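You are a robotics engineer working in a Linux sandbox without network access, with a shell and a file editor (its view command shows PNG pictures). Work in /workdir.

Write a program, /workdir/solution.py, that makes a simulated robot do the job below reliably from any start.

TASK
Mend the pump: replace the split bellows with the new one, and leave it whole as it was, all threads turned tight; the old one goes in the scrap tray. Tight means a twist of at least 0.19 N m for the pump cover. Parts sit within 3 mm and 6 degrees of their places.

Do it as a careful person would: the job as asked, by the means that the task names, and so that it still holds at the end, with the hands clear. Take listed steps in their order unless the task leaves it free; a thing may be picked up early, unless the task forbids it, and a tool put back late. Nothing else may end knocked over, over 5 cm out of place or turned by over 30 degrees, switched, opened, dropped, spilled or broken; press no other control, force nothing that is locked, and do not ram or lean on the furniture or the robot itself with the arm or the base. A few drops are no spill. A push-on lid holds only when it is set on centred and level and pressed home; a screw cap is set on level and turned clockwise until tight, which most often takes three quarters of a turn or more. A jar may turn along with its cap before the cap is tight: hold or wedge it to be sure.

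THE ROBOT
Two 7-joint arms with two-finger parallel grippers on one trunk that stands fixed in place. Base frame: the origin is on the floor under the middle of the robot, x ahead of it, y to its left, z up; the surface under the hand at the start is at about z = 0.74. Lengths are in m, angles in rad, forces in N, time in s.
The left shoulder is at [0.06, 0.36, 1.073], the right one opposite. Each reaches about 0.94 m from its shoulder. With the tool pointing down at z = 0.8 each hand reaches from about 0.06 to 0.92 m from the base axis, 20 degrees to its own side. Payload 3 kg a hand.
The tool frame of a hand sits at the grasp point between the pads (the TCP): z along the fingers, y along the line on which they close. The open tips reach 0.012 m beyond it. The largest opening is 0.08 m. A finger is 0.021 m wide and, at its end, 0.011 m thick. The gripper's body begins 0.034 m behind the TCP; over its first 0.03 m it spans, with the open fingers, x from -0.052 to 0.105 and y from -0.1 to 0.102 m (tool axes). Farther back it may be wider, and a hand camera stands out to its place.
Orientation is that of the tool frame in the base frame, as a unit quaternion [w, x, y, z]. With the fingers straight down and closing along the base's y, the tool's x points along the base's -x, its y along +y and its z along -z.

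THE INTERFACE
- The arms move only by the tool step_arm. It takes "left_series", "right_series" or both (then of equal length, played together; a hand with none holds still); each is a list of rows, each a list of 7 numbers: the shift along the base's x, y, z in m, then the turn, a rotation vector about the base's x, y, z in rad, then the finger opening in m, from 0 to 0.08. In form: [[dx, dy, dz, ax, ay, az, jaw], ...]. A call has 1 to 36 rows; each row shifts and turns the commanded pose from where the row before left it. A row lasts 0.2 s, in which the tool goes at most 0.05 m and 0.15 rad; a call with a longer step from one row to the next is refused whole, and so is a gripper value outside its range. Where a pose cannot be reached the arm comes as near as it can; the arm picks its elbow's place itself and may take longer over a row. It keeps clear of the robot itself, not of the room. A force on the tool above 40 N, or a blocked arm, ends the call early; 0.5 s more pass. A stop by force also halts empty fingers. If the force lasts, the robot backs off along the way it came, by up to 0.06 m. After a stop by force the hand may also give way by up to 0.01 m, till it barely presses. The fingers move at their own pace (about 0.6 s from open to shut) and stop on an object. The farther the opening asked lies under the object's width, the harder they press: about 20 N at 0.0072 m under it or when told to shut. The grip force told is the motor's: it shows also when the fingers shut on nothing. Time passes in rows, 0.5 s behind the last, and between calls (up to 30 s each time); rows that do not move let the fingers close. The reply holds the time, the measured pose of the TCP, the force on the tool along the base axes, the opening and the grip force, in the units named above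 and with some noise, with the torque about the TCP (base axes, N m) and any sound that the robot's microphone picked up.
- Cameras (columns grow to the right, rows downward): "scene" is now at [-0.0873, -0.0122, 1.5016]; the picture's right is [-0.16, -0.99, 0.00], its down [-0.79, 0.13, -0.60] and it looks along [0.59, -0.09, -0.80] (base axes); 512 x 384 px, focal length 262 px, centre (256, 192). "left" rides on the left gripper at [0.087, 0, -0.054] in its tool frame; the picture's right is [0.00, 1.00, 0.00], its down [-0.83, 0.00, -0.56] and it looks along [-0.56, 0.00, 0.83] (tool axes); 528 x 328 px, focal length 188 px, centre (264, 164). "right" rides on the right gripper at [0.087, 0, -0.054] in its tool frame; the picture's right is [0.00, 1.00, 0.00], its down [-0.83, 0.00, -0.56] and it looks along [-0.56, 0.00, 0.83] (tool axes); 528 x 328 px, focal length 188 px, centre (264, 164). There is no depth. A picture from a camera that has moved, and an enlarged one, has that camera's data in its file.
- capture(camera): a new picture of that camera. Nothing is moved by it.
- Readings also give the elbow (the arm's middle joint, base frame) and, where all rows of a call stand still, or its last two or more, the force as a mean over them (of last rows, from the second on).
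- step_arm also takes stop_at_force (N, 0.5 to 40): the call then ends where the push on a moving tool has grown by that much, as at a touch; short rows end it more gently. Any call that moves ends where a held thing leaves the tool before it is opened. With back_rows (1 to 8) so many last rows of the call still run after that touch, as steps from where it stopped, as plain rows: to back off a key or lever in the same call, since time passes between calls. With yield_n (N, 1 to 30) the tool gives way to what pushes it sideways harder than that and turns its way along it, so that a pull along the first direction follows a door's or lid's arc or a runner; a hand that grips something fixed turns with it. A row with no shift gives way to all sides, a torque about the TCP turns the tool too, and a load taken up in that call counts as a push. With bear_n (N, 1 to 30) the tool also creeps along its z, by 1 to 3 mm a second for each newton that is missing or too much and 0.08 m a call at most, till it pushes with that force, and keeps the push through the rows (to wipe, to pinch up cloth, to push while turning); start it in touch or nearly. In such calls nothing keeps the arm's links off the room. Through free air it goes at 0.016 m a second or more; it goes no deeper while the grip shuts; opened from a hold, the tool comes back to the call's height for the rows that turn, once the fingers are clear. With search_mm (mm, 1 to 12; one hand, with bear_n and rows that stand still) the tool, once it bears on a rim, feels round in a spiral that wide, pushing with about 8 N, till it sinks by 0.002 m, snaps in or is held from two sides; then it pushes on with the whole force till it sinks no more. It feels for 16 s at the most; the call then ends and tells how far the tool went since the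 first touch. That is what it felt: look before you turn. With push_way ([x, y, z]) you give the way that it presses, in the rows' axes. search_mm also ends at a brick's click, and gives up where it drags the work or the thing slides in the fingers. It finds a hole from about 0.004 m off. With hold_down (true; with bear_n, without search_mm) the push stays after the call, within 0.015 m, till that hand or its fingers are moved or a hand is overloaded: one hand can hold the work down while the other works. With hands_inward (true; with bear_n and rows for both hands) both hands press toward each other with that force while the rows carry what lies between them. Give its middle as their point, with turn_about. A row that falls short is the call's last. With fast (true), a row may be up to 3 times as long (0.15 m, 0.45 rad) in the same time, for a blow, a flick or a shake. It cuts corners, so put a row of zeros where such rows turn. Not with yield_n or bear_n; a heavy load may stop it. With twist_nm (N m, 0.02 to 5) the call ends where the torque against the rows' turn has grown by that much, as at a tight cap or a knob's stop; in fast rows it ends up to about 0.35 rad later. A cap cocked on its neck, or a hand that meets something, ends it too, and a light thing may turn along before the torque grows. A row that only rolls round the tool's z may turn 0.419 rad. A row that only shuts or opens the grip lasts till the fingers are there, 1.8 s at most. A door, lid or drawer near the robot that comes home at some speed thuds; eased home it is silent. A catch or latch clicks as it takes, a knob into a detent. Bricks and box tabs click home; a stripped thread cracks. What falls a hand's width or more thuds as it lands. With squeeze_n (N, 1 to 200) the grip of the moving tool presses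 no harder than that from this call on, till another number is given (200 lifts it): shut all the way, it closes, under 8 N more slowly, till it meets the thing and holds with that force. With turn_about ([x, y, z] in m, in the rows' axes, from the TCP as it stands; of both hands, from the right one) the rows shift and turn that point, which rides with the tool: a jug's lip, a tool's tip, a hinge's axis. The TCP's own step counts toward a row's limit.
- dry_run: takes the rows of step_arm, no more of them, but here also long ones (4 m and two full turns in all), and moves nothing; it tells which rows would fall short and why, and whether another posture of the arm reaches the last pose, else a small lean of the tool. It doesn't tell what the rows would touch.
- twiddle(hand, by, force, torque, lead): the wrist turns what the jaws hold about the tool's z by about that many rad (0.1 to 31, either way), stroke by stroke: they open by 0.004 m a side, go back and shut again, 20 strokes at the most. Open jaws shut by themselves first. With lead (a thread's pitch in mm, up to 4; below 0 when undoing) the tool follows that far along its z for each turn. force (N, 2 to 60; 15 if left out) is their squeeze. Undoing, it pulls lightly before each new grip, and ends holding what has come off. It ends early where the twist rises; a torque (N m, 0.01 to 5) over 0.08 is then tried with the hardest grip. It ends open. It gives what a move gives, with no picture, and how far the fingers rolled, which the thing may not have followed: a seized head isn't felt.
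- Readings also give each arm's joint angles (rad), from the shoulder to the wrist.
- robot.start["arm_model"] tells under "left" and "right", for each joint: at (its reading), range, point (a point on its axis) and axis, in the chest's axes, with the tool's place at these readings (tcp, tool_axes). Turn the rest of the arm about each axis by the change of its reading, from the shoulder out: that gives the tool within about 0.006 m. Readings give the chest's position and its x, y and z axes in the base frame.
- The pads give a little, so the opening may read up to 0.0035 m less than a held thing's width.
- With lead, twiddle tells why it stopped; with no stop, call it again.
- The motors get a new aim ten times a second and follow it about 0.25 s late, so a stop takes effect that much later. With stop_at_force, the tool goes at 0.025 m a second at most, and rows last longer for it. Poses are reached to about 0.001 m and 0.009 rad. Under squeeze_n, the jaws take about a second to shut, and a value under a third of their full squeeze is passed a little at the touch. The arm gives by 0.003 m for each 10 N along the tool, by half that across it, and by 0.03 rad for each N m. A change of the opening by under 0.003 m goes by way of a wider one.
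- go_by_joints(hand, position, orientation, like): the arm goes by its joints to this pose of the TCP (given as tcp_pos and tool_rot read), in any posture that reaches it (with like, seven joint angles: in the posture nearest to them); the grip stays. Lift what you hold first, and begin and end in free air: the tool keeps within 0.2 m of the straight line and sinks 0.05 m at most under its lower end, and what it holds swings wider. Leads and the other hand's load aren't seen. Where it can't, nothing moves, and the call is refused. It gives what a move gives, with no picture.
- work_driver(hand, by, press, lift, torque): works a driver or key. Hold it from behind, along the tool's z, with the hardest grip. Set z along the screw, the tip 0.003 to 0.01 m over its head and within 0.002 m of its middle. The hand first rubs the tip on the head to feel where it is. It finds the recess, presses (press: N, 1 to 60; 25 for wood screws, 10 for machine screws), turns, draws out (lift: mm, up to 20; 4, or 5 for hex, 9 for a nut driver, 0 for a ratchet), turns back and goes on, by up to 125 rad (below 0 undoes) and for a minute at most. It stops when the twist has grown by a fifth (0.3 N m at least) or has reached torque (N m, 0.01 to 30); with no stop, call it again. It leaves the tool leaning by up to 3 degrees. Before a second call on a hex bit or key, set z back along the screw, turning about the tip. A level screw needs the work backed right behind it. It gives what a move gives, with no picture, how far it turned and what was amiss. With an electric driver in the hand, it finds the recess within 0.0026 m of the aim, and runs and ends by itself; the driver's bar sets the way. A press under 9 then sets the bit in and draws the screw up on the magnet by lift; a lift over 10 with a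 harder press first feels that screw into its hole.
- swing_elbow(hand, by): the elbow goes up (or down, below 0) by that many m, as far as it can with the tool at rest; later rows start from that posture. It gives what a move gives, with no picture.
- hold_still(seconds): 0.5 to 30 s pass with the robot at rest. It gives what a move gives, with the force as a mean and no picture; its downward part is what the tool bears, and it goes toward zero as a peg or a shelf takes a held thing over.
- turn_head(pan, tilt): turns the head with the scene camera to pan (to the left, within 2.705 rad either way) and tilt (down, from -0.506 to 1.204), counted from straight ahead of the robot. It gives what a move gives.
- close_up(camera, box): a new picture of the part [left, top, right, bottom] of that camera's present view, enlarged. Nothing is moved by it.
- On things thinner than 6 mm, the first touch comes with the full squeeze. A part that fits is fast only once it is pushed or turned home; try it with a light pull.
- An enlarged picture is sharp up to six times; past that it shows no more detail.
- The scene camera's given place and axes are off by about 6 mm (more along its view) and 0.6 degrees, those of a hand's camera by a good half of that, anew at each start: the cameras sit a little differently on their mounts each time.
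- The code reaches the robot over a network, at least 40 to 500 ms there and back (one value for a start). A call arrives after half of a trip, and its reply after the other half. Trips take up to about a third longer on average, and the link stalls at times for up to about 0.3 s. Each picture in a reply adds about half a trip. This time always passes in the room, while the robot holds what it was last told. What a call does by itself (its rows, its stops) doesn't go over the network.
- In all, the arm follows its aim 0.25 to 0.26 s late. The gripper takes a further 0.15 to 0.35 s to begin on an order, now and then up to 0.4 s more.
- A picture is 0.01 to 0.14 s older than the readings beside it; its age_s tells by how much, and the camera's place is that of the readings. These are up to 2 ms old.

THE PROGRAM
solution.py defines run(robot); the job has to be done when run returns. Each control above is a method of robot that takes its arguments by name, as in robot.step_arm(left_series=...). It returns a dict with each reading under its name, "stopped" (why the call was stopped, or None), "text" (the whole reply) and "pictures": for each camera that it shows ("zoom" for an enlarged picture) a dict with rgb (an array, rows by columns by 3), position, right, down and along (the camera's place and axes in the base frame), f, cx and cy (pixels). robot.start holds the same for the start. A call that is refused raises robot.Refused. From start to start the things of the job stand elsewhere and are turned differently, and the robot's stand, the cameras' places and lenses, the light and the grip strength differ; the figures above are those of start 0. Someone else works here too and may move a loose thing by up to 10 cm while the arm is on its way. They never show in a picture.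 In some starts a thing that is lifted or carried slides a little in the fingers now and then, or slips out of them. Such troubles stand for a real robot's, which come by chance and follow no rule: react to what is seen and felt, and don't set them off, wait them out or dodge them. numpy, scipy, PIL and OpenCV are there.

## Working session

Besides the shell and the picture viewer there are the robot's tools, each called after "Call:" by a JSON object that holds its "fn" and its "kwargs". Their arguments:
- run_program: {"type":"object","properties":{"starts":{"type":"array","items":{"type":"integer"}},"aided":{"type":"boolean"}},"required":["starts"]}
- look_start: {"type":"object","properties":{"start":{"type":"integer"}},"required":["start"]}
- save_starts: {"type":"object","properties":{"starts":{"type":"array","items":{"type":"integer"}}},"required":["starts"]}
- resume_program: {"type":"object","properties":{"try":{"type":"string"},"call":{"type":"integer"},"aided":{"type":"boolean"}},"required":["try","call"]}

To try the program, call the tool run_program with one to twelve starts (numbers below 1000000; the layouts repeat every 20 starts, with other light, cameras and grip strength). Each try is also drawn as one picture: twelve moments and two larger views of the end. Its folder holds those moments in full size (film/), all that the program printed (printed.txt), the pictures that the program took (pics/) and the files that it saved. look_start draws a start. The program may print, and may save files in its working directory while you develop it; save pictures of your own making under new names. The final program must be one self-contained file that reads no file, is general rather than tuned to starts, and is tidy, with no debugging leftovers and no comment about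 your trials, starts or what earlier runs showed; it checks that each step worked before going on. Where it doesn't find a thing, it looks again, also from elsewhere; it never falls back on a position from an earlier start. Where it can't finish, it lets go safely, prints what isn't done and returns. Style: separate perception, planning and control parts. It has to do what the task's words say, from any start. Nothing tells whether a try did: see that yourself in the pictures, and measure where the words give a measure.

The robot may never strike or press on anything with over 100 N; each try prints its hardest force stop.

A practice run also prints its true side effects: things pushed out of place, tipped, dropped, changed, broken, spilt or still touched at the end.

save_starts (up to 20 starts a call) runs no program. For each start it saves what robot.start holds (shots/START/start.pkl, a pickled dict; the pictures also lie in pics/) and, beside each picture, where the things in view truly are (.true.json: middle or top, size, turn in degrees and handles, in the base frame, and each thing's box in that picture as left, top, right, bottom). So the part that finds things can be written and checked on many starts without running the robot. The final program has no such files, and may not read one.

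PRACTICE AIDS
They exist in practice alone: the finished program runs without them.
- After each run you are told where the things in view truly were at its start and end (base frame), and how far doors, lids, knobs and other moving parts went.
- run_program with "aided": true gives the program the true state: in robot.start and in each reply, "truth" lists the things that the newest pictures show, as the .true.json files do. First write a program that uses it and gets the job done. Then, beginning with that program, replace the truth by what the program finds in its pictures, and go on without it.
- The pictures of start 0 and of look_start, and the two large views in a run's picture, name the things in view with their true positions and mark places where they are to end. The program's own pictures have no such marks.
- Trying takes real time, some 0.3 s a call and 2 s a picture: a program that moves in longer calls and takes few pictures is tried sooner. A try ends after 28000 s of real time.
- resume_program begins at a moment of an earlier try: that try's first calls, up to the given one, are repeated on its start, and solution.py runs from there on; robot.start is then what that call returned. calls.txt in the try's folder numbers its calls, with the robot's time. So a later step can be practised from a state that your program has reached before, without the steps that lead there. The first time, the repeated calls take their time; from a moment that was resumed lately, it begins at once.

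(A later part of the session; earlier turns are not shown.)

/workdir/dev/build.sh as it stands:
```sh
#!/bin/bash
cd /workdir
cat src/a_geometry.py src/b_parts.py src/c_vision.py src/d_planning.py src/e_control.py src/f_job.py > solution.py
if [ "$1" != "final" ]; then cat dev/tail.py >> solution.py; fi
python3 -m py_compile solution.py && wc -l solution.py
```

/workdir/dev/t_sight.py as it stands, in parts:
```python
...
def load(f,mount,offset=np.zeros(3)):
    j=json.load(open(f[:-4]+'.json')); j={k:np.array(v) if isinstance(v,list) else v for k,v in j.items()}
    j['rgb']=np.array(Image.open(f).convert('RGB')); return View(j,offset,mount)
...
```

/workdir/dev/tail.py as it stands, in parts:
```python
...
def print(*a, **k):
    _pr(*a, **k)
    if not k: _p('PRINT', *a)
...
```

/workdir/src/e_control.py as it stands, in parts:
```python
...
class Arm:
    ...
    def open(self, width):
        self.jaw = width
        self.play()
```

```bash
cd /workdir && dev/build.sh && cat dev/tail.py dev/x_drop.py dev/odd.py dev/lg.py && ls runs | tail -5
```

```text
1575 solution.py


# DEV LOGGING
import time as _time, functools as _ft, pickle as _pk
_log = open('log.txt', 'w'); _S = {'n': 0, 'clock': 0, 'truth': None, 'views': 0}
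def _p(*a):
    __import__('builtins').print('[%d %.0f]' % (_S['n'], _S['clock']), *a, file=_log, flush=True)
def _b(b):
    if b is None: return None
    return '(%.4f %.4f %.4f tilt %.1f)' % (*b.foot, np.degrees(b.tilt))
class _Rec:
    def __init__(s, r): s._r = r; s.start = r.start; s.Refused = r.Refused
    def __getattr__(s, k):
        f = getattr(s._r, k)
        def g(**kw):
            o = f(**kw); _S['n'] += 1; _S['clock'] = o.get('clock', _S['clock'])
            if o.get('truth'): _S['truth'] = o['truth']
            if k == 'close_up' and kw['camera'] != 'scene' and _S.get('m'):
                a = getattr(_S['m'], kw['camera']); c = _S['m'].cameras[a]; z = o['pictures']['zoom']
                d = (z['position'] - c.offset - a.position - a.frame @ CAMERA_PLACE) * 1000
                if np.abs(d).max() > 0.4: _p('      arm moved on', np.round(d, 1))
            if k == 'dry_run': _p('DRY', o['text'][:200].replace('\n', ' | '))
            if k == 'step_arm':
                h = 'left' if 'left_series' in kw else 'right'
                extra = [l for l in o['text'].split('\n') if not l.startswith(('left_', 'right_', 'clock', 'chest', 'head pan', 'left joints allow', 'right joints allow', 'stops so far'))]
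                F = np.linalg.norm(o[h + '_force'])
                if extra or F > 6: _p('   step', o[h + '_tcp_pos'], 'F', o[h + '_force'], 'T', o[h + '_wrist_torque'], 'op', o[h + '_opening'], ' | '.join(extra)[:260])
            return o
        return g
def _wrap(name, fmt):
    f = globals()[name]
    def g(*a, **k):
        t = _time.process_time(); r = f(*a, **k); _p('  ', name, fmt(r, *a), '%.1fs' % (_time.process_time() - t)); return r
    globals()[name] = g
_wrap('measure', lambda r, v, poses, *a: '%s sup %.2f d %s' % (_b(r.body), r.support, r.body and np.round((r.body.middle - poses[0].middle) * 1000, 1)))
_wrap('measure_held', lambda r, v, e, f: '%s sup %.2f slide %s' % (_b(r.body), r.support, r.body and np.round((r.body.middle - e.middle) * 1000, 1)))
_wrap('looks_empty', lambda r, v, b, o: '%s %s' % (r, _b(b)))
_wrap('calibrate', lambda r, v, *a: '%s sup %.2f mount %s' % (_b(r.body), r.support, np.round(v[0].mount * 1000, 1)))
_pr = print
def print(*a, **k):
    _pr(*a, **k)
    if not k: _p('PRINT', *a)
def _wrapm(name, after=None):
    f = getattr(Mender, name)
    def g(self, *a, **k):
        _S['m'] = self; _p(name.upper(), *[x.name for x in a if isinstance(x, Part)], self.arm.side)
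        try: r = f(self, *a, **k)
        except Trouble as t:
            _p('  TROUBLE in', name, t); raise
        if after: _p('   ->', name, after(self, r, *a))
        return r
    setattr(Mender, name, g)
def _truth(part):
    for t in _S['truth'] or []:
        if t['name'] == part.name and 'centre' in t: return 'truth', t['centre'], t['tilt']
for _n in ('take_off', 'put_in', 'scrap', 'recover', 'park'): _wrapm(_n)
_wrapm('search', lambda s, r, part: (np.round(r.middle, 4).tolist(), 'tilt %.0f' % np.degrees(r.tilt), _truth(part)))
_wrapm('find', lambda s, r, part: (np.round(r.middle, 4).tolist(), 'tilt %.0f' % np.degrees(r.tilt), _truth(part)))
_wrapm('pick', lambda s, r, part: ('op', s.arm.opening, 'hold', part.holds.index(s.load.hold), 'grip', _b(s.load.grip), 'rot', np.round(rotation_vector(s.arm.frame @ DOWN.T), 2).tolist()))
_wrapm('lower', lambda s, r, place, *e: ('gap %.1f' % (r * 1000), 'off', np.round((s.held().foot - place)[:2] * 1000, 1).tolist(), 'tilt %.0f' % np.degrees(s.held().tilt), 'rot', np.round(rotation_vector(s.arm.frame @ DOWN.T), 2).tolist()))
_wrapm('stroke', lambda s, r, *a: (round(r[0], 2), r[1]))
_wrapm('tighten', lambda s, r: r); _wrapm('unscrew', lambda s, r: r)
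_wrapm('find_tray', lambda s, r: _b(s.bench.tray))
_wrapm('survey', lambda s, r: [_b(b) for b in (s.bench.housing, s.bench.mat, s.bench.tray, s.bench.parts[NEW_BELLOWS])])
_wrap('sightings', lambda r, p, v, poses, *a: '%d poses at %s: %s' % (len(poses), np.round(poses[0].middle, 2), [_b(b) for b in r[:3]]))
_wrap('measure_twice', lambda r, *a: '%s sup %.2f colour %s' % (_b(r.body), r.support, r.body and np.round(colour_of(a[0][0], r.body, a[2]), 2)))
_sg = sightings
def sightings(part, view, poses, half, others):
    _pk.dump((part.name, view.rgb, view.f, view.centre, view.eye, view.axes, [(b.shape.opening, b.foot, b.frame) for b in view.foreground], [(p.name, b.foot, b.frame) for p, b in _S['m'].bench.parts.items()], _S['m'].bench.housing.foot, [(p.foot, p.frame) for p in poses], _truth(part)), open('sight_%d.pkl' % _S['n'], 'wb'))
    return _sg(part, view, poses, half, others)
_cu = Mender.close_up
def _close_up(s, *a): _S['view'] = _cu(s, *a); return _S['view']
Mender.close_up = _close_up
_find = Mender.find
def _f2(s, part):
    r = _find(s, part); _p('    colour', part.name, np.round(colour_of(_S['view'], r, s.in_view(part)), 3).tolist(), 'housing', _b(s.bench.housing)); return r
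Mender.find = _f2
_run = run
def run(robot):
    _run(_Rec(robot)); _p('END')

# DEV: fault injection
_CH = float(open('/workdir/dev/drop.cfg').read().split()[0]); _WHO = open('/workdir/dev/drop.cfg').read().split()[1:]
_done = set(); _carry = Mender.carry
def _carry2(s, place):
    if 'rng' not in _S: _S['rng'] = np.random.default_rng(int(abs(s.robot.start['right_tcp_pos'][0] * 1e4 + s.robot.start['pictures']['scene']['position'][0] * 1e7)))
    rng, part, arm = _S['rng'], s.load.part, s.arm
    key = (part, bool(s.bench.in_pump(s.held())))
    if key not in _done and is_usual(s.load):
        _done.add(key); u, share = rng.random(2)
        if u < _CH and (not _WHO or any(w in part.name for w in _WHO)):
            s.lift(DOWN)
            shift = (place - s.held().foot) * [1, 1, 0]
            rows = [list(r) for r in arm.rows(shift, 0 * UP, 0.03, 1)]
            k = int(share * (len(rows) - 0.01) - 0.5)
            for r in rows[k:]: r[6] = s.load.hold.width + 0.008
            _p('INJECT', part.name, 'from pump' if key[1] else 'from bench', 'row', k, 'of', len(rows))
            arm.read(s.robot.step_arm(**{arm.side + '_series': rows + [[0] * 6 + [rows[-1][6]]] * 4})); arm.aim = arm.position
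            arm.play()
            raise Trouble('injected drop of the ' + part.name)
    return _carry(s, place)
Mender.carry = _carry2
import re,sys,glob,numpy as np
for d in sorted(sum((glob.glob('runs/'+p+'*') for p in sys.argv[1:] if not p.startswith('-')),[]),key=lambda s:(s.split('_')[0],int(re.search(r'start(\d+)',s).group(1)))):
    L=open(d+'/log.txt').read().split('\n'); out=[]; step=''
    for l in L:
        m=re.search(r'\] (TAKE_OFF|PUT_IN|SCRAP|UNSCREW|TIGHTEN)(.*) (left|right)$',l)
        if m: step=m.group(1)[0]+m.group(2)
        odd=False
        m=re.search(r'(measure|measure_held) .*sup (\S+) (d|slide) \[(.*?)\]',l)
        if m and '[5 ' not in l and '[10 ' not in l:
            v=np.array(m.group(4).split(),float)
            odd=float(m.group(2))<0.5 or np.abs(v).max()>(2 if m.group(3)=='slide' else 4.5) and not('button' in step and -13<v[2]<0 and np.abs(v[:2]).max()<3)
        if re.search('PRINT|SEARCH|heard|left the|False|out of reach|force on the tool (is|above)|NOTE',l): odd=True
        if odd: out.append('   %s: %s'%(step,re.sub(r' +',' ',re.sub(r'F \[.*?\] T \[.*?\]','',l))[:150]))
    print(d[5:],L[-2]); print('\n'.join(out[:(60 if '-a' in sys.argv else 9)]))
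"""lg.py run from to [regex]: log lines between call numbers"""
import sys,re
run,a,b=sys.argv[1],int(sys.argv[2]),int(sys.argv[3]); pat=sys.argv[4] if len(sys.argv)>4 else 'INJECT|sightings|twice|-> (find|pick|lower)|PRINT|DRY|out of reach|heard'
for l in open(f'runs/{run}/log.txt'):
    m=re.match(r'\[(\d+) ',l)
    if m and a<=int(m.group(1))<=b and re.search(pat,l):
        l=re.sub(r' +',' ',l.rstrip()); l=re.sub(r"'|\('truth', | T \[.*?\]|np.float64",'',l); print(l[:int(sys.argv[5]) if len(sys.argv)>5 else 175])
019_start8
019_start9
020_start14
021_start8
022_start3
```

Call:
{"fn": "run_program", "kwargs": {"starts": [1]}}

```text
start 1: the program ran to its end; ended at 795 s after 412 calls; force stops 0; side effects: none; picture: runs/023_start1/film.png
truly, at the start (base frame, m): new bellows middle [0.704, 0.146, 0.763], turned -143.0 degrees; pump button middle [0.58, -0.02, 0.818], turned -90.0 degrees; pump cover middle [0.58, -0.02, 0.814], turned -90.0 degrees; scrap tray top [0.484, 0.154, 0.744], turned -84.0 degrees; pump lid housing middle [0.57, -0.02, 0.779], turned -90.0 degrees; scrap tray middle [0.484, 0.154, 0.755], turned -84.0 degrees; leaflet middle [0.926, -0.002, 0.873], turned -84.0 degrees
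truly, at the end (base frame, m): new bellows middle [0.582, -0.02, 0.778], turned -143.0 degrees; pump button middle [0.582, -0.021, 0.818], turned -89.0 degrees; pump cover middle [0.581, -0.02, 0.814], turned -19.0 degrees; split bellows middle [0.483, 0.154, 0.767], turned -90.0 degrees; scrap tray top [0.484, 0.154, 0.744], turned -84.0 degrees; spare stopper middle [0.55, -0.55, 0.755], turned 90.0 degrees; cream spares box left inner wall middle [0.557, -0.672, 0.741], turned to 0.0 degrees (shut 90.0, open 0.0); cream spares box left wall top middle [0.557, -0.704, 0.741], turned to 0.0 degrees (shut 90.0, open 0.0); cream spares box left front ear middle [0.474, -0.747, 0.741], turned to -0.0 degrees (shut 90.0, open 0.0); cream spares box left outer wall middle [0.557, -0.737, 0.741], turned to -0.0 degrees (shut 90.0, open 0.0)
truly, parts that move: cream spares box left inner wall turns from 90 (shut) to 0 (open) degrees: 0 at the start, 0 to 0 on the way, 0 at the end; cream spares box left wall top turns from 90 (shut) to 0 (open) degrees: 0 at the start, 0 to 0 on the way, 0 at the end; cream spares box left front ear turns from 90 (shut) to 0 (open) degrees: -0 at the start, -0 to -0 on the way, -0 at the end; cream spares box left outer wall turns from 90 (shut) to 0 (open) degrees: -0 at the start, -0 to -0 on the way, -0 at the end; cream spares box left back ear turns from 90 (shut) to 0 (open) degrees: 0 at the start, 0 to 0 on the way, 0 at the end; cream spares box left lid wing turns from 90 (shut) to 0 (open) degrees: 0 at the start, 0 to 0 on the way, 0 at the end
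The pump is mended.
```

```bash
cd /workdir && python3 dev/odd.py 023 -a; grep -E "colour|-> (lower|pick)|stroke" runs/023_start1/log.txt | cut -c1-170; cat runs/023_start1/printed.txt
```

```text
023_start1 [412 794] END
   P new bellows: [208 416] step [0.58, -0.0214, 0.8734] op 0.08 left hand out of reach, approached as far as the arm can: row 6 (row 6: joint 7 at its end (1 is at the
   S: [408 781] PRINT The pump is mended.
[28 55]    -> stroke (np.float64(3.0), None)
[35 70]    -> stroke (np.float64(3.0), None)
[41 82]    -> stroke (np.float64(3.0), None)
[46 88]     colour pump cover [0.375, 0.339, 0.287] housing (0.5819 -0.0208 0.7496 tilt 0.0)
[49 92]     colour pump cover [0.38, 0.333, 0.287] housing (0.5819 -0.0209 0.7496 tilt 0.0)
[56 107]    -> pick ('op', 0.0571, 'hold', 0, 'grip', '(-0.0004 -0.0000 0.0285 tilt 179.5)', 'rot', [0.0, 0.0, -0.0])
[64 126]    -> lower ('gap 0.9', 'off', [-0.1, 0.2], 'tilt 0', 'rot', [-0.0, 0.01, -0.01])
[68 131]     colour pump cover [0.376, 0.337, 0.287] housing (0.5819 -0.0209 0.7496 tilt 0.0)
[71 136]     colour pump button [0.378, 0.339, 0.282] housing (0.5820 -0.0203 0.7496 tilt 0.0)
[81 160]    -> pick ('op', 0.0436, 'hold', 0, 'grip', '(-0.0003 0.0000 0.0178 tilt 179.9)', 'rot', [-0.0, 0.0, -0.01])
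[88 176]    -> lower ('gap 1.0', 'off', [0.7, 0.4], 'tilt 0', 'rot', [-0.0, 0.0, -0.01])
[92 181]     colour pump button [0.382, 0.341, 0.277] housing (0.5820 -0.0203 0.7496 tilt 0.0)
[95 185]     colour valve spring [0.37, 0.337, 0.293] housing (0.5818 -0.0205 0.7496 tilt 0.0)
[104 208]    -> pick ('op', 0.0135, 'hold', 0, 'grip', '(0.0005 -0.0000 0.0153 tilt 179.9)', 'rot', [-0.0, -0.0, -0.01])
[117 232]    -> lower ('gap 0.6', 'off', [-0.3, -0.1], 'tilt 0', 'rot', [0.0, -0.0, -0.01])
[121 238]     colour valve spring [0.362, 0.339, 0.299] housing (0.5818 -0.0205 0.7496 tilt 0.0)
[124 242]     colour vent valve [0.509, 0.357, 0.134] housing (0.5820 -0.0205 0.7496 tilt 0.0)
[131 262]    -> pick ('op', 0.0068, 'hold', 0, 'grip', '(0.0005 0.0000 0.0259 tilt 179.9)', 'rot', [-0.0, 0.0, -0.01])
[139 278]    -> lower ('gap 0.3', 'off', [-0.4, -0.5], 'tilt 0', 'rot', [-0.0, 0.0, -0.01])
[143 283]     colour vent valve [0.533, 0.362, 0.105] housing (0.5820 -0.0205 0.7496 tilt 0.0)
[146 287]     colour pressure plate [0.356, 0.336, 0.307] housing (0.5820 -0.0205 0.7496 tilt 0.0)
[155 306]    -> pick ('op', 0.0451, 'hold', 0, 'grip', '(-0.0001 0.0000 0.0173 tilt 179.9)', 'rot', [-0.0, -0.0, -0.01])
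[168 330]    -> lower ('gap 0.8', 'off', [0.2, -0.1], 'tilt 0', 'rot', [0.0, 0.0, -0.01])
[172 336]     colour pressure plate [0.348, 0.337, 0.316] housing (0.5820 -0.0205 0.7496 tilt 0.0)
[175 340]     colour split bellows [0.436, 0.343, 0.221] housing (0.5821 -0.0204 0.7496 tilt 0.0)
[183 364]    -> pick ('op', 0.0313, 'hold', 0, 'grip', '(0.0001 0.0000 0.0445 tilt 179.9)', 'rot', [-0.0, -0.01, -0.0])
[192 383]    -> lower ('gap 0.8', 'off', [-0.3, 0.1], 'tilt 0', 'rot', [0.0, 0.0, -0.01])
[196 388]     colour split bellows [0.433, 0.345, 0.222] housing (0.5821 -0.0204 0.7496 tilt 0.0)
[212 423]     colour new bellows [0.37, 0.337, 0.293] housing (0.5821 -0.0204 0.7496 tilt 0.0)
[221 442]    -> pick ('op', 0.0302, 'hold', 0, 'grip', '(-0.0001 0.0000 0.0445 tilt 179.7)', 'rot', [0.0, -0.0, 0.0])
[232 464]    -> lower ('gap 0.5', 'off', [0.1, 0.1], 'tilt 0', 'rot', [0.0, -0.01, 0.0])
[237 468]     colour new bellows [0.374, 0.335, 0.291] housing (0.5820 -0.0206 0.7496 tilt 0.0)
[242 485]     colour pressure plate [0.348, 0.336, 0.316] housing (0.5820 -0.0206 0.7496 tilt 0.0)
[250 498]    -> pick ('op', 0.0452, 'hold', 0, 'grip', '(0.0002 -0.0000 0.0159 tilt 180.0)', 'rot', [-0.0, 0.0, -0.0])
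[263 521]    -> lower ('gap 0.8', 'off', [0.5, -0.1], 'tilt 0', 'rot', [0.0, 0.0, -0.0])
[268 526]     colour pressure plate [0.352, 0.334, 0.314] housing (0.5820 -0.0204 0.7496 tilt 0.0)
[270 532]     colour vent valve [0.532, 0.363, 0.105] housing (0.5820 -0.0204 0.7496 tilt 0.0)
[278 546]    -> pick ('op', 0.0069, 'hold', 0, 'grip', '(-0.0001 0.0000 0.0258 tilt 180.0)', 'rot', [-0.0, 0.0, -0.0])
[287 563]    -> lower ('gap 0.7', 'off', [0.8, -0.3], 'tilt 0', 'rot', [-0.0, 0.0, -0.0])
[292 568]     colour vent valve [0.517, 0.354, 0.129] housing (0.5817 -0.0205 0.7496 tilt 0.0)
[294 573]     colour valve spring [0.362, 0.338, 0.299] housing (0.5817 -0.0205 0.7496 tilt 0.0)
[304 593]    -> pick ('op', 0.0135, 'hold', 0, 'grip', '(-0.0004 0.0000 0.0161 tilt 180.0)', 'rot', [-0.0, 0.0, -0.0])
[315 613]    -> lower ('gap 0.4', 'off', [0.3, -0.2], 'tilt 0', 'rot', [-0.0, 0.0, -0.0])
[320 618]     colour valve spring [0.359, 0.339, 0.302] housing (0.5818 -0.0204 0.7496 tilt 0.0)
[322 624]     colour pump button [0.382, 0.34, 0.278] housing (0.5818 -0.0204 0.7496 tilt 0.0)
[333 643]    -> pick ('op', 0.0433, 'hold', 0, 'grip', '(-0.0002 0.0000 0.0184 tilt 179.9)', 'rot', [-0.0, 0.0, -0.0])
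[342 659]    -> lower ('gap 0.6', 'off', [0.7, -0.0], 'tilt 0', 'rot', [-0.0, 0.0, -0.01])
[347 664]     colour pump button [0.379, 0.339, 0.282] housing (0.5817 -0.0203 0.7496 tilt 0.0)
[349 672]     colour pump cover [0.374, 0.336, 0.29] housing (0.5817 -0.0203 0.7496 tilt 0.0)
[359 688]    -> pick ('op', 0.0573, 'hold', 0, 'grip', '(-0.0002 0.0000 0.0283 tilt 180.0)', 'rot', [-0.0, 0.0, -0.0])
[369 707]    -> lower ('gap 0.6', 'off', [-0.4, -0.3], 'tilt 0', 'rot', [-0.0, 0.0, -0.0])
[374 711]     colour pump cover [0.379, 0.337, 0.284] housing (0.5817 -0.0203 0.7496 tilt 0.0)
[383 734]    -> stroke (np.float64(-3.0), None)
[392 755]    -> stroke (np.float64(-3.0), None)
[400 772]    -> stroke (np.float64(-1.74), 'stopped in row 18 (right hand): the torque grew by the amount asked; the commanded pose is now the measured one')
[405 776]     colour pump cover [0.383, 0.336, 0.281] housing (0.5817 -0.0203 0.7496 tilt 0.0)
[407 781]     colour split bellows [0.431, 0.347, 0.222] housing (0.5817 -0.0203 0.7496 tilt 0.0)
The pump is mended.
```

View /workdir/runs/023_start1/film.png

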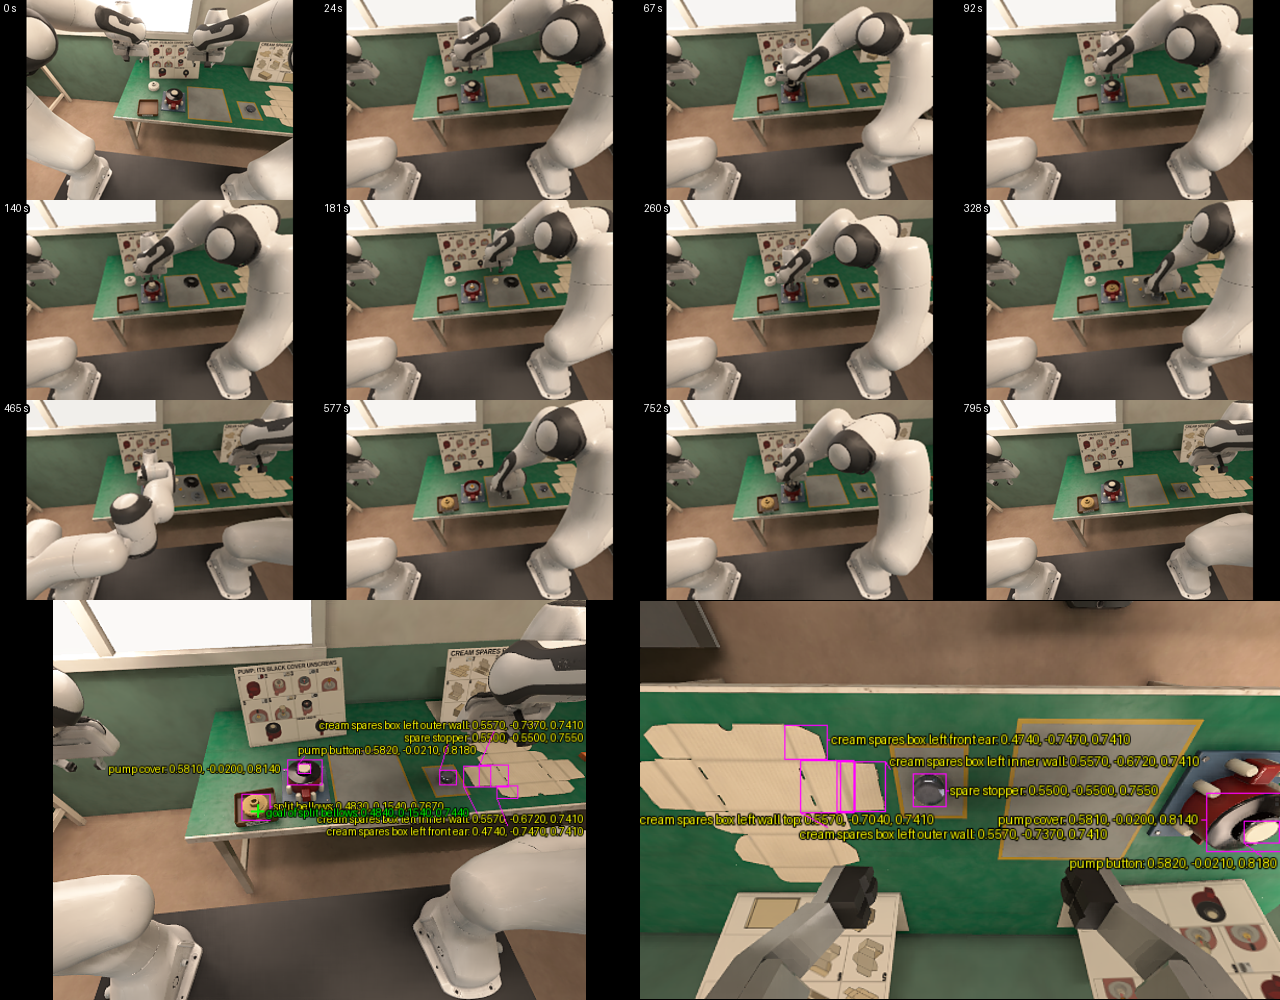

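```bash
cd /workdir && python3 dev/lg.py 023_start1 196 213 . 420; python3 - <<'E'
import pickle
s=pickle.load(open('shots/1/start.pkl','rb'))
for h in ('left','right'): print(s['arm_model'][h]['range'], s[h+'_joint angles'], s[h+'_tool_rot'])
E
```

```text
[196 388] measure (0.4835 0.1537 0.7442 tilt 0.0) sup 0.73 d [ 0.3 -0.3 0. ] 2.1s
[196 388] -> find ([0.4835, 0.1537, 0.7672], tilt 0, None)
[196 388] colour split bellows [0.433, 0.345, 0.222] housing (0.5821 -0.0204 0.7496 tilt 0.0)
[196 388] FIND_TRAY right
[197 388] -> find_tray (0.4833 0.1535 0.7396 tilt 0.0)
[197 388] PUT_IN new bellows right
[208 416] step [0.58, -0.0214, 0.8734] F [-0.2, -0.5, -0.3] op 0.08 left hand out of reach, approached as far as the arm can: row 6 (row 6: joint 7 at its end (1 is at the shoulder); short by 0.001 m and 0.122 rad)
[209 416] arm moved on [ 0.2 0.5 -0.4]
[210 419] calibrate (0.5819 -0.0204 0.7498 tilt 0.0) sup 0.83 mount [-1.4 -1.1 -0.1 -1. 6.6 4.1] 1.3s
[210 419] FIND new bellows left
[212 423] measure (0.7040 0.1454 0.7396 tilt 0.0) sup 0.69 d [-4.3 -3.6 0. ] 1.2s
[212 423] -> find ([0.704, 0.1454, 0.7626], tilt 0, None)
[212 423] colour new bellows [0.37, 0.337, 0.293] housing (0.5821 -0.0204 0.7496 tilt 0.0)
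[212 423] PICK new bellows left
[[-2.86234, 2.86234], [-1.72788, 1.72788], [-2.86234, 2.86234], [0.10472, 3.03687], [-2.86234, 2.86234], [-0.57596, 3.12414], [-3.64774, 2.07694]] [0.131, 0.038, 0.08, 2.072, -0.003, 1.031, 0.215] [0.0, 0.0, 1.0, 0.0]
[[-2.86234, 2.86234], [-1.72788, 1.72788], [-2.86234, 2.86234], [0.10472, 3.03687], [-2.86234, 2.86234], [-0.57596, 3.12414], [-3.64774, 2.07694]] [0.255, 0.175, 0.082, 1.946, -0.017, 1.021, 0.344] [0.0, 0.0, 1.0, 0.0]
```

Call:
{"fn": "run_program", "kwargs": {"starts": [0,2,4,5,6,7]}}

```text
start 0: the program ran to its end; ended at 662 s after 437 calls; force stops 0; side effects: none; picture: runs/024_start0/film.png
truly, at the start (base frame, m): new bellows middle [0.561, -0.054, 0.763], turned -6.0 degrees; pump button middle [0.48, -0.22, 0.818], turned -90.0 degrees; pump cover middle [0.48, -0.22, 0.814], turned -90.0 degrees; scrap tray top [0.408, -0.026, 0.744], turned -92.0 degrees; leaflet middle [0.761, -0.082, 0.873], turned -83.0 degrees; scrap tray middle [0.408, -0.026, 0.755], turned -92.0 degrees; pump lid housing middle [0.47, -0.22, 0.779], turned -90.0 degrees
truly, at the end (base frame, m): new bellows middle [0.479, -0.221, 0.778], turned -4.0 degrees; pump button middle [0.479, -0.222, 0.818], turned -94.0 degrees; pump cover middle [0.479, -0.22, 0.814], turned -20.0 degrees; split bellows middle [0.408, -0.026, 0.767], turned -90.0 degrees; scrap tray top [0.408, -0.026, 0.744], turned -92.0 degrees; pump lid housing middle [0.469, -0.221, 0.779], turned -90.0 degrees; spare stopper middle [0.45, -0.75, 0.755], turned 90.0 degrees
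truly, parts that move: cream spares box left inner wall turns from 90 (shut) to 0 (open) degrees: 0 at the start, 0 to 0 on the way, 0 at the end; cream spares box left wall top turns from 90 (shut) to 0 (open) degrees: 0 at the start, 0 to 0 on the way, 0 at the end; cream spares box left back ear turns from 90 (shut) to 0 (open) degrees: 0 at the start, 0 to 0 on the way, 0 at the end; cream spares box left outer wall turns from 90 (shut) to 0 (open) degrees: -0 at the start, -0 to -0 on the way, -0 at the end; cream spares box left lid wing turns from 90 (shut) to 0 (open) degrees: 0 at the start, 0 to 0 on the way, 0 at the end; cream spares box left front ear turns from 90 (shut) to 0 (open) degrees: -0 at the start, -0 to -0 on the way, -0 at the end
solution.py:845: RuntimeWarning: invalid value encountered in arccos
  costs = 3 * rests + 2 * np.abs(tilts - rests) + 0.2 * np.arccos(-ups[:, 2])
The pump is mended.

start 2: the program ran to its end; ended at 593 s after 386 calls; force stops 0; side effects: none; picture: runs/024_start2/film.png
truly, at the start (base frame, m): new bellows middle [0.584, 0.165, 0.763], turned 28.0 degrees; pump button middle [0.43, -0.07, 0.818], turned -90.0 degrees; pump cover middle [0.43, -0.07, 0.814], turned -90.0 degrees; scrap tray top [0.427, 0.122, 0.744], turned -82.0 degrees; leaflet middle [0.774, -0.003, 0.873], turned -93.0 degrees; pump lid housing middle [0.42, -0.07, 0.779], turned -90.0 degrees; scrap tray middle [0.427, 0.122, 0.755], turned -82.0 degrees
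truly, at the end (base frame, m): new bellows middle [0.43, -0.068, 0.778], turned 29.0 degrees; pump button middle [0.43, -0.067, 0.818], turned -88.0 degrees; pump cover middle [0.43, -0.068, 0.814], turned -21.0 degrees; split bellows middle [0.426, 0.122, 0.767], turned -87.0 degrees; scrap tray top [0.427, 0.122, 0.744], turned -82.0 degrees; spare stopper middle [0.4, -0.6, 0.755], turned 90.0 degrees; cream spares box left inner wall middle [0.407, -0.722, 0.741], turned to 0.0 degrees (shut 90.0, open 0.0); cream spares box left wall top middle [0.407, -0.754, 0.741], turned to 0.0 degrees (shut 90.0, open 0.0); cream spares box left outer wall middle [0.407, -0.787, 0.741], turned to -0.0 degrees (shut 90.0, open 0.0); cream spares box left back ear middle [0.489, -0.797, 0.741], turned to 0.0 degrees (shut 90.0, open 0.0); cream spares box left front ear middle [0.324, -0.797, 0.741], turned to -0.0 degrees (shut 90.0, open 0.0)
truly, parts that move: cream spares box left inner wall turns from 90 (shut) to 0 (open) degrees: 0 at the start, 0 to 0 on the way, 0 at the end; cream spares box left wall top turns from 90 (shut) to 0 (open) degrees: 0 at the start, 0 to 0 on the way, 0 at the end; cream spares box left outer wall turns from 90 (shut) to 0 (open) degrees: -0 at the start, -0 to -0 on the way, -0 at the end; cream spares box left back ear turns from 90 (shut) to 0 (open) degrees: 0 at the start, 0 to 0 on the way, 0 at the end; cream spares box left front ear turns from 90 (shut) to 0 (open) degrees: -0 at the start, -0 to -0 on the way, -0 at the end; cream spares box left lid wing turns from 90 (shut) to 0 (open) degrees: 0 at the start, 0 to 0 on the way, 0 at the end
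The pump is mended.

start 4: the program ran to its end; ended at 396 s after 270 calls; force stops 0; side effects: none; picture: runs/024_start4/film.png
truly, at the start (base frame, m): new bellows middle [0.763, 0.124, 0.763], turned 122.0 degrees; pump button middle [0.63, -0.07, 0.818], turned -90.0 degrees; pump cover middle [0.63, -0.07, 0.814], turned -90.0 degrees; scrap tray top [0.564, 0.165, 0.744], turned -114.0 degrees; pump lid housing middle [0.62, -0.07, 0.779], turned -90.0 degrees; scrap tray middle [0.564, 0.165, 0.755], turned -114.0 degrees
truly, at the end (base frame, m): new bellows middle [0.632, -0.069, 0.778], turned 122.0 degrees; pressure plate middle [0.569, -0.379, 0.747], turned -89.0 degrees; vent valve middle [0.639, -0.259, 0.754], turned -89.0 degrees; valve spring middle [0.57, -0.279, 0.75], turned -89.0 degrees; pump button middle [0.73, -0.239, 0.752], turned -82.0 degrees; pump cover middle [0.709, -0.361, 0.753], turned 65.0 degrees; split bellows middle [0.564, 0.165, 0.767], turned -89.0 degrees; scrap tray top [0.564, 0.165, 0.744], turned -114.0 degrees; spare stopper middle [0.6, -0.6, 0.755], turned 90.0 degrees; cream spares box left inner wall middle [0.607, -0.722, 0.741], turned to 0.0 degrees (shut 90.0, open 0.0); cream spares box left wall top middle [0.607, -0.754, 0.741], turned to 0.0 degrees (shut 90.0, open 0.0); cream spares box left front ear middle [0.524, -0.797, 0.741], turned to -0.0 degrees (shut 90.0, open 0.0)
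truly, parts that move: cream spares box left inner wall turns from 90 (shut) to 0 (open) degrees: 0 at the start, 0 to 0 on the way, 0 at the end; cream spares box left wall top turns from 90 (shut) to 0 (open) degrees: 0 at the start, 0 to 0 on the way, 0 at the end; cream spares box left front ear turns from 90 (shut) to 0 (open) degrees: -0 at the start, -0 to -0 on the way, -0 at the end; cream spares box left back ear turns from 90 (shut) to 0 (open) degrees: 0 at the start, 0 to 0 on the way, 0 at the end; cream spares box left outer wall turns from 90 (shut) to 0 (open) degrees: -0 at the start, -0 to -0 on the way, -0 at the end
Once more: there is no free place for the new bellows.
Once more: there is no free place for the new bellows.
Once more: there is no free place for the new bellows.
Once more: there is no free place for the new bellows.
Once more: there is no free place for the new bellows.
Once more: there is no free place for the new bellows.
Once more: there is no free place for the new bellows.
Once more: there is no free place for the new bellows.
Gave up: there is no free place for the new bellows. Not done: put the new bellows in; put the pressure plate in; put the vent valve in; put the valve spring in; put the pump button in; put the pump cover in; screw the cover tight; see that the split bellows still lies in the tray.
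The hand could not be cleared as planned: there is no free place for the new bellows.

start 5: the program ran to its end; ended at 474 s after 276 calls; force stops 0; side effects: none; picture: runs/024_start5/film.png
truly, at the start (base frame, m): new bellows middle [0.781, 0.104, 0.763], turned 33.0 degrees; pump button middle [0.53, -0.12, 0.818], turned -90.0 degrees; pump cover middle [0.53, -0.12, 0.814], turned -90.0 degrees; scrap tray top [0.537, 0.073, 0.744], turned -83.0 degrees; pump lid housing middle [0.52, -0.12, 0.779], turned -90.0 degrees; scrap tray middle [0.537, 0.073, 0.755], turned -83.0 degrees; leaflet middle [0.884, -0.209, 0.873], turned -85.0 degrees; spare stopper middle [0.5, -0.65, 0.755], turned 90.0 degrees
truly, at the end (base frame, m): new bellows middle [0.532, -0.121, 0.778], turned 34.0 degrees; pressure plate middle [0.47, -0.431, 0.747], turned -91.0 degrees; vent valve middle [0.53, -0.331, 0.754], turned -151.0 degrees; valve spring middle [0.46, -0.331, 0.75], turned -91.0 degrees; pump button middle [0.62, -0.301, 0.752], turned -90.0 degrees; pump cover middle [0.611, -0.421, 0.753], turned 65.0 degrees; split bellows middle [0.537, 0.074, 0.767], turned -91.0 degrees; scrap tray top [0.537, 0.073, 0.744], turned -83.0 degrees; spare stopper middle [0.5, -0.65, 0.755], turned 90.0 degrees; cream spares box left inner wall middle [0.507, -0.772, 0.741], turned to 0.0 degrees (shut 90.0, open 0.0); cream spares box left wall top middle [0.507, -0.804, 0.741], turned to 0.0 degrees (shut 90.0, open 0.0)
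truly, parts that move: cream spares box left inner wall turns from 90 (shut) to 0 (open) degrees: 0 at the start, 0 to 0 on the way, 0 at the end; cream spares box left back ear turns from 90 (shut) to 0 (open) degrees: 0 at the start, 0 to 0 on the way, 0 at the end; cream spares box left outer wall turns from 90 (shut) to 0 (open) degrees: -0 at the start, -0 to -0 on the way, -0 at the end; cream spares box left lid wing turns from 90 (shut) to 0 (open) degrees: 0 at the start, 0 to 0 on the way, 0 at the end; cream spares box left front ear turns from 90 (shut) to 0 (open) degrees: -0 at the start, -0 to -0 on the way, -0 at the end; cream spares box left wall top turns from 90 (shut) to 0 (open) degrees: 0 at the start, 0 to 0 on the way, 0 at the end
solution.py:845: RuntimeWarning: invalid value encountered in arccos
  costs = 3 * rests + 2 * np.abs(tilts - rests) + 0.2 * np.arccos(-ups[:, 2])
Once more: there is no free place for the new bellows.
Once more: there is no free place for the new bellows.
Once more: there is no free place for the new bellows.
Once more: there is no free place for the new bellows.
Once more: there is no free place for the new bellows.
Once more: there is no free place for the new bellows.
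Once more: there is no free place for the new bellows.
Once more: there is no free place for the new bellows.
Gave up: there is no free place for the new bellows. Not done: put the new bellows in; put the pressure plate in; put the vent valve in; put the valve spring in; put the pump button in; put the pump cover in; screw the cover tight; see that the split bellows still lies in the tray.
The hand could not be cleared as planned: there is no free place for the new bellows.

start 6: the program ran to its end; ended at 989 s after 653 calls; force stops 1, the hardest at 40 N; side effects: pump housing was pushed out of place; picture: runs/024_start6/film.png
truly, at the start (base frame, m): new bellows middle [0.68, 0.187, 0.763], turned 58.0 degrees; pump button middle [0.53, -0.07, 0.818], turned -90.0 degrees; pump cover middle [0.53, -0.07, 0.814], turned -90.0 degrees; scrap tray top [0.462, 0.201, 0.744], turned -102.0 degrees; scrap tray middle [0.462, 0.201, 0.755], turned -102.0 degrees; pump lid housing middle [0.52, -0.07, 0.779], turned -90.0 degrees; leaflet middle [0.894, 0.025, 0.873], turned -86.0 degrees
truly, at the end (base frame, m): new bellows middle [0.52, -0.31, 0.768], turned 56.0 degrees; pump button middle [0.522, -0.309, 0.808], turned -92.0 degrees; pump cover middle [0.521, -0.309, 0.809], turned 69.0 degrees; split bellows middle [0.459, 0.202, 0.767], turned -89.0 degrees; scrap tray top [0.462, 0.201, 0.744], turned -102.0 degrees; spare stopper middle [0.5, -0.6, 0.755], turned 90.0 degrees; pump lid housing middle [0.511, -0.309, 0.769], turned -88.0 degrees; cream spares box left inner wall middle [0.507, -0.722, 0.741], turned to 0.0 degrees (shut 90.0, open 0.0); cream spares box left wall top middle [0.507, -0.754, 0.741],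 turned to 0.0 degrees (shut 90.0, open 0.0); scrap tray middle [0.462, 0.201, 0.755], turned -102.0 degrees; cream spares box left front ear middle [0.424, -0.797, 0.741], turned to -0.0 degrees (shut 90.0, open 0.0); cream spares box left outer wall middle [0.507, -0.787, 0.741], turned to -0.0 degrees (shut 90.0, open 0.0)
truly, parts that move: cream spares box left inner wall turns from 90 (shut) to 0 (open) degrees: 0 at the start, 0 to 0 on the way, 0 at the end; cream spares box left wall top turns from 90 (shut) to 0 (open) degrees: 0 at the start, 0 to 0 on the way, 0 at the end; cream spares box left front ear turns from 90 (shut) to 0 (open) degrees: -0 at the start, -0 to -0 on the way, -0 at the end; cream spares box left outer wall turns from 90 (shut) to 0 (open) degrees: -0 at the start, -0 to -0 on the way, -0 at the end; cream spares box left back ear turns from 90 (shut) to 0 (open) degrees: 0 at the start, 0 to 0 on the way, 0 at the end
Once more: there is no free place for the pump cover.
Once more: there is no free place for the pump cover.
Once more: there is no free place for the pump cover.
Once more: there is no free place for the pump cover.
Once more: there is no free place for the pump cover.
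Once more: there is no free place for the pump cover.
Once more: there is no free place for the pump cover.
Once more: there is no free place for the pump cover.
Gave up: there is no free place for the pump cover. Not done: screw the cover tight; see that the split bellows still lies in the tray.
The hand could not be cleared as planned: there is no free place for the pump cover.

start 7: the program ran to its end; ended at 553 s after 372 calls; force stops 0; side effects: none; picture: runs/024_start7/film.png
truly, at the start (base frame, m): new bellows middle [0.603, 0.102, 0.763], turned -53.0 degrees; pump button middle [0.48, -0.17, 0.818], turned -90.0 degrees; pump cover middle [0.48, -0.17, 0.814], turned -90.0 degrees; scrap tray top [0.394, 0.06, 0.744], turned -92.0 degrees; leaflet middle [0.806, -0.072, 0.873], turned -91.0 degrees; scrap tray middle [0.394, 0.06, 0.755], turned -92.0 degrees; pump lid housing middle [0.47, -0.17, 0.779], turned -90.0 degrees
truly, at the end (base frame, m): new bellows middle [0.48, -0.167, 0.778], turned -52.0 degrees; pump button middle [0.48, -0.168, 0.818], turned -88.0 degrees; pump cover middle [0.48, -0.168, 0.814], turned -18.0 degrees; split bellows middle [0.392, 0.061, 0.767], turned -89.0 degrees; scrap tray top [0.394, 0.06, 0.744], turned -92.0 degrees; spare stopper middle [0.45, -0.7, 0.755], turned 90.0 degrees; pump lid housing middle [0.47, -0.168, 0.779], turned -88.0 degrees
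truly, parts that move: cream spares box left inner wall turns from 90 (shut) to 0 (open) degrees: 0 at the start, 0 to 0 on the way, 0 at the end; cream spares box left back ear turns from 90 (shut) to 0 (open) degrees: 0 at the start, 0 to 0 on the way, 0 at the end; cream spares box left outer wall turns from 90 (shut) to 0 (open) degrees: -0 at the start, -0 to -0 on the way, -0 at the end; cream spares box left front ear turns from 90 (shut) to 0 (open) degrees: -0 at the start, -0 to -0 on the way, -0 at the end
solution.py:845: RuntimeWarning: invalid value encountered in arccos
  costs = 3 * rests + 2 * np.abs(tilts - rests) + 0.2 * np.arccos(-ups[:, 2])
The pump is mended.
```

```bash
cd /workdir && python3 dev/odd.py 024; echo; python3 dev/lg.py 024_start4 205 262 . 200 | head -50
```

```text
024_start0 [437 662] END
   S: [433 652] PRINT The pump is mended.
024_start2 [386 593] END
   P pump button: [325 490] measure (0.4206 -0.0659 0.8173 tilt 2.8) sup 0.42 d [-9.3 0.5 0. ] 2.0s
   S: [382 583] PRINT The pump is mended.
024_start4 [270 396] END
   P new bellows: [213 307] step [0.6302, -0.0713, 0.8768] op 0.0801 left hand out of reach, approached as far as the arm can: row 5 (row 5: joint 7 at its end (1 is at
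   T new bellows: [258 377] PRINT Once more: there is no free place for the new bellows.
   T new bellows: [259 379] PRINT Once more: there is no free place for the new bellows.
   T new bellows: [260 380] PRINT Once more: there is no free place for the new bellows.
   T new bellows: [261 380] PRINT Once more: there is no free place for the new bellows.
   T new bellows: [262 381] PRINT Once more: there is no free place for the new bellows.
   T new bellows: [263 382] PRINT Once more: there is no free place for the new bellows.
   T new bellows: [264 383] PRINT Once more: there is no free place for the new bellows.
   T new bellows: [265 384] PRINT Once more: there is no free place for the new bellows.
024_start5 [276 474] END
   P new bellows: [222 373] step [0.5286, -0.121, 0.8741] op 0.0803 left hand out of reach, approached as far as the arm can: row 4 (row 4: joint 7 at its end (1 is at 
   T new bellows: [264 453] PRINT Once more: there is no free place for the new bellows.
   T new bellows: [265 455] PRINT Once more: there is no free place for the new bellows.
   T new bellows: [266 456] PRINT Once more: there is no free place for the new bellows.
   T new bellows: [267 457] PRINT Once more: there is no free place for the new bellows.
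   T new bellows: [268 458] PRINT Once more: there is no free place for the new bellows.
   T new bellows: [269 459] PRINT Once more: there is no free place for the new bellows.
   T new bellows: [270 460] PRINT Once more: there is no free place for the new bellows.
   T new bellows: [271 461] PRINT Once more: there is no free place for the new bellows.
024_start6 [653 988] END
   P new bellows: [208 357] step [0.5318, -0.0728, 0.873] op 0.0801 left hand out of reach, approached as far as the arm can: row 5 (row 5: joint 7 at its end (1 is at 
   P new bellows: [212 363] measure (0.6801 0.1878 0.7399 tilt 0.0) sup 0.74 d [-0.2 -4.8 0. ] 0.7s
   P valve spring: [297 502] measure (0.4694 -0.2689 0.7398 tilt 0.0) sup 0.48 d [0.2 0.4 0. ] 1.4s
   P valve spring: [301 510] measure_held (0.4659 -0.2688 0.8384 tilt 0.8) sup 0.45 slide [-3.1 0.2 2.2] 3.0s
   T: [386 638] -> tighten False
   T pump cover: [428 705] looks_empty False (0.6098 -0.3578 0.7399 tilt 0.0) 0.9s
   T pump cover: [431 708] looks_empty False (0.5698 -0.3578 0.7399 tilt 0.0) 0.9s
   T pump cover: [434 712] looks_empty False (0.6098 -0.3178 0.7399 tilt 0.0) 0.8s
   T pump cover: [437 716] looks_empty False (0.5698 -0.3178 0.7399 tilt 0.0) 0.9s
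024_start7 [372 553] END
   S: [368 543] PRINT The pump is mended.

[206 299] arm moved on [0.4 0.4 0.5]
[213 307] step [0.6302, -0.0713, 0.8768] F [-0.5, 0.7, 0.0] op 0.0801 left hand out of reach, approached as far as the arm can: row 5 (row 5: joint 7 at its end (1 is at the shoulder); short by 0.001 
[215 310] calibrate (0.6295 -0.0694 0.7500 tilt 0.0) sup 0.87 mount [ 1.3 1.3 -1.8 7.2 0.3 -2.3] 1.3s
[215 310] FIND new bellows left
[217 313] measure (0.7625 0.1244 0.7408 tilt 0.0) sup 0.69 d [ 0.7 -0.7 0. ] 0.6s
[217 313] -> find ([0.7625, 0.1244, 0.7638], tilt 0, None)
[217 313] colour new bellows [0.384, 0.328, 0.288] housing (0.6295 -0.0695 0.7508 tilt 0.0)
[217 313] PICK new bellows left
[219 319] measure (0.7626 0.1243 0.7408 tilt 0.0) sup 0.71 d [ 0. -0.1 0. ] 0.6s
[221 322] measure (0.7628 0.1244 0.7408 tilt 0.0) sup 0.72 d [0.2 0.1 0. ] 0.7s
[225 328] measure_held (0.7630 0.1248 0.8227 tilt 0.3) sup 0.70 slide [-0. -0.2 -0.5] 0.7s
[225 328] -> pick (op, 0.0312, hold, 0, grip, (0.0001 0.0000 0.0448 tilt 179.9), rot, [-0.0, 0.0, 0.0])
[227 331] measure_held (0.6286 -0.0663 0.8227 tilt 0.3) sup 0.65 slide [-0. -0.2 0. ] 0.7s
[227 331] LOWER left
[237 344] step [0.6303, -0.07, 0.8] F [-0.9, -0.1, 0.6] op 0.0312 stopped in row 4 (left hand): the force on the tool changed by as much as was asked; the commanded pose now lies on the rows line, as 
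[237 344] -> lower (gap -0.6, off, [0.6, -0.7], tilt 0, rot, [-0.0, 0.0, 0.0])
[239 347] FIND new bellows left
[241 348] measure (0.6313 -0.0703 0.7551 tilt 0.0) sup 0.74 d [ 1.2 -0.3 0. ] 2.3s
[242 348] -> find ([0.6313, -0.0703, 0.7781], tilt 0, None)
[242 348] colour new bellows [0.393, 0.326, 0.281] housing (0.6294 -0.0698 0.7508 tilt 0.0)
[242 348] TAKE_OFF new bellows left
[245 360] FIND new bellows right
[247 364] measure (0.6313 -0.0703 0.7561 tilt 0.1) sup 0.80 d [0. 0.1 1.1] 1.2s
[248 364] -> find ([0.6313, -0.0703, 0.7791], tilt 0, None)
[248 364] colour new bellows [0.361, 0.335, 0.304] housing (0.6296 -0.0695 0.7508 tilt 0.0)
[248 364] PICK new bellows right
[250 367] measure (0.6311 -0.0702 0.7561 tilt 0.1) sup 0.79 d [-0.3 0.1 0. ] 1.2s
[253 371] measure (0.6313 -0.0702 0.7561 tilt 0.1) sup 0.77 d [0.2 0. 0. ] 1.0s
[258 377] measure_held (0.6317 -0.0705 0.8236 tilt 0.1) sup 0.75 slide [-0.1 0.2 -0. ] 0.8s
[258 377] -> pick (op, 0.0311, hold, 0, grip, (-0.0006 -0.0000 0.0456 tilt 179.8), rot, [-0.0, 0.0, -0.0])
[258 377] PARK right
[258 377] TROUBLE in park there is no free place for the new bellows
[258 377] PRINT Once more: there is no free place for the new bellows.
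[258 377] RECOVER right
[259 379] PARK right
[259 379] TROUBLE in park there is no free place for the new bellows
[259 379] TROUBLE in recover there is no free place for the new bellows
[259 379] PRINT Once more: there is no free place for the new bellows.
[259 379] RECOVER right
[260 380] PARK right
[260 380] TROUBLE in park there is no free place for the new bellows
[260 380] TROUBLE in recover there is no free place for the new bellows
[260 380] PRINT Once more: there is no free place for the new bellows.
[260 380] RECOVER right
[261 380] PARK right
[261 380] TROUBLE in park there is no free place for the new bellows
[261 380] TROUBLE in recover there is no free place for the new bellows
[261 380] PRINT Once more: there is no free place for the new bellows.
[261 380] RECOVER right
[262 381] PARK right
```

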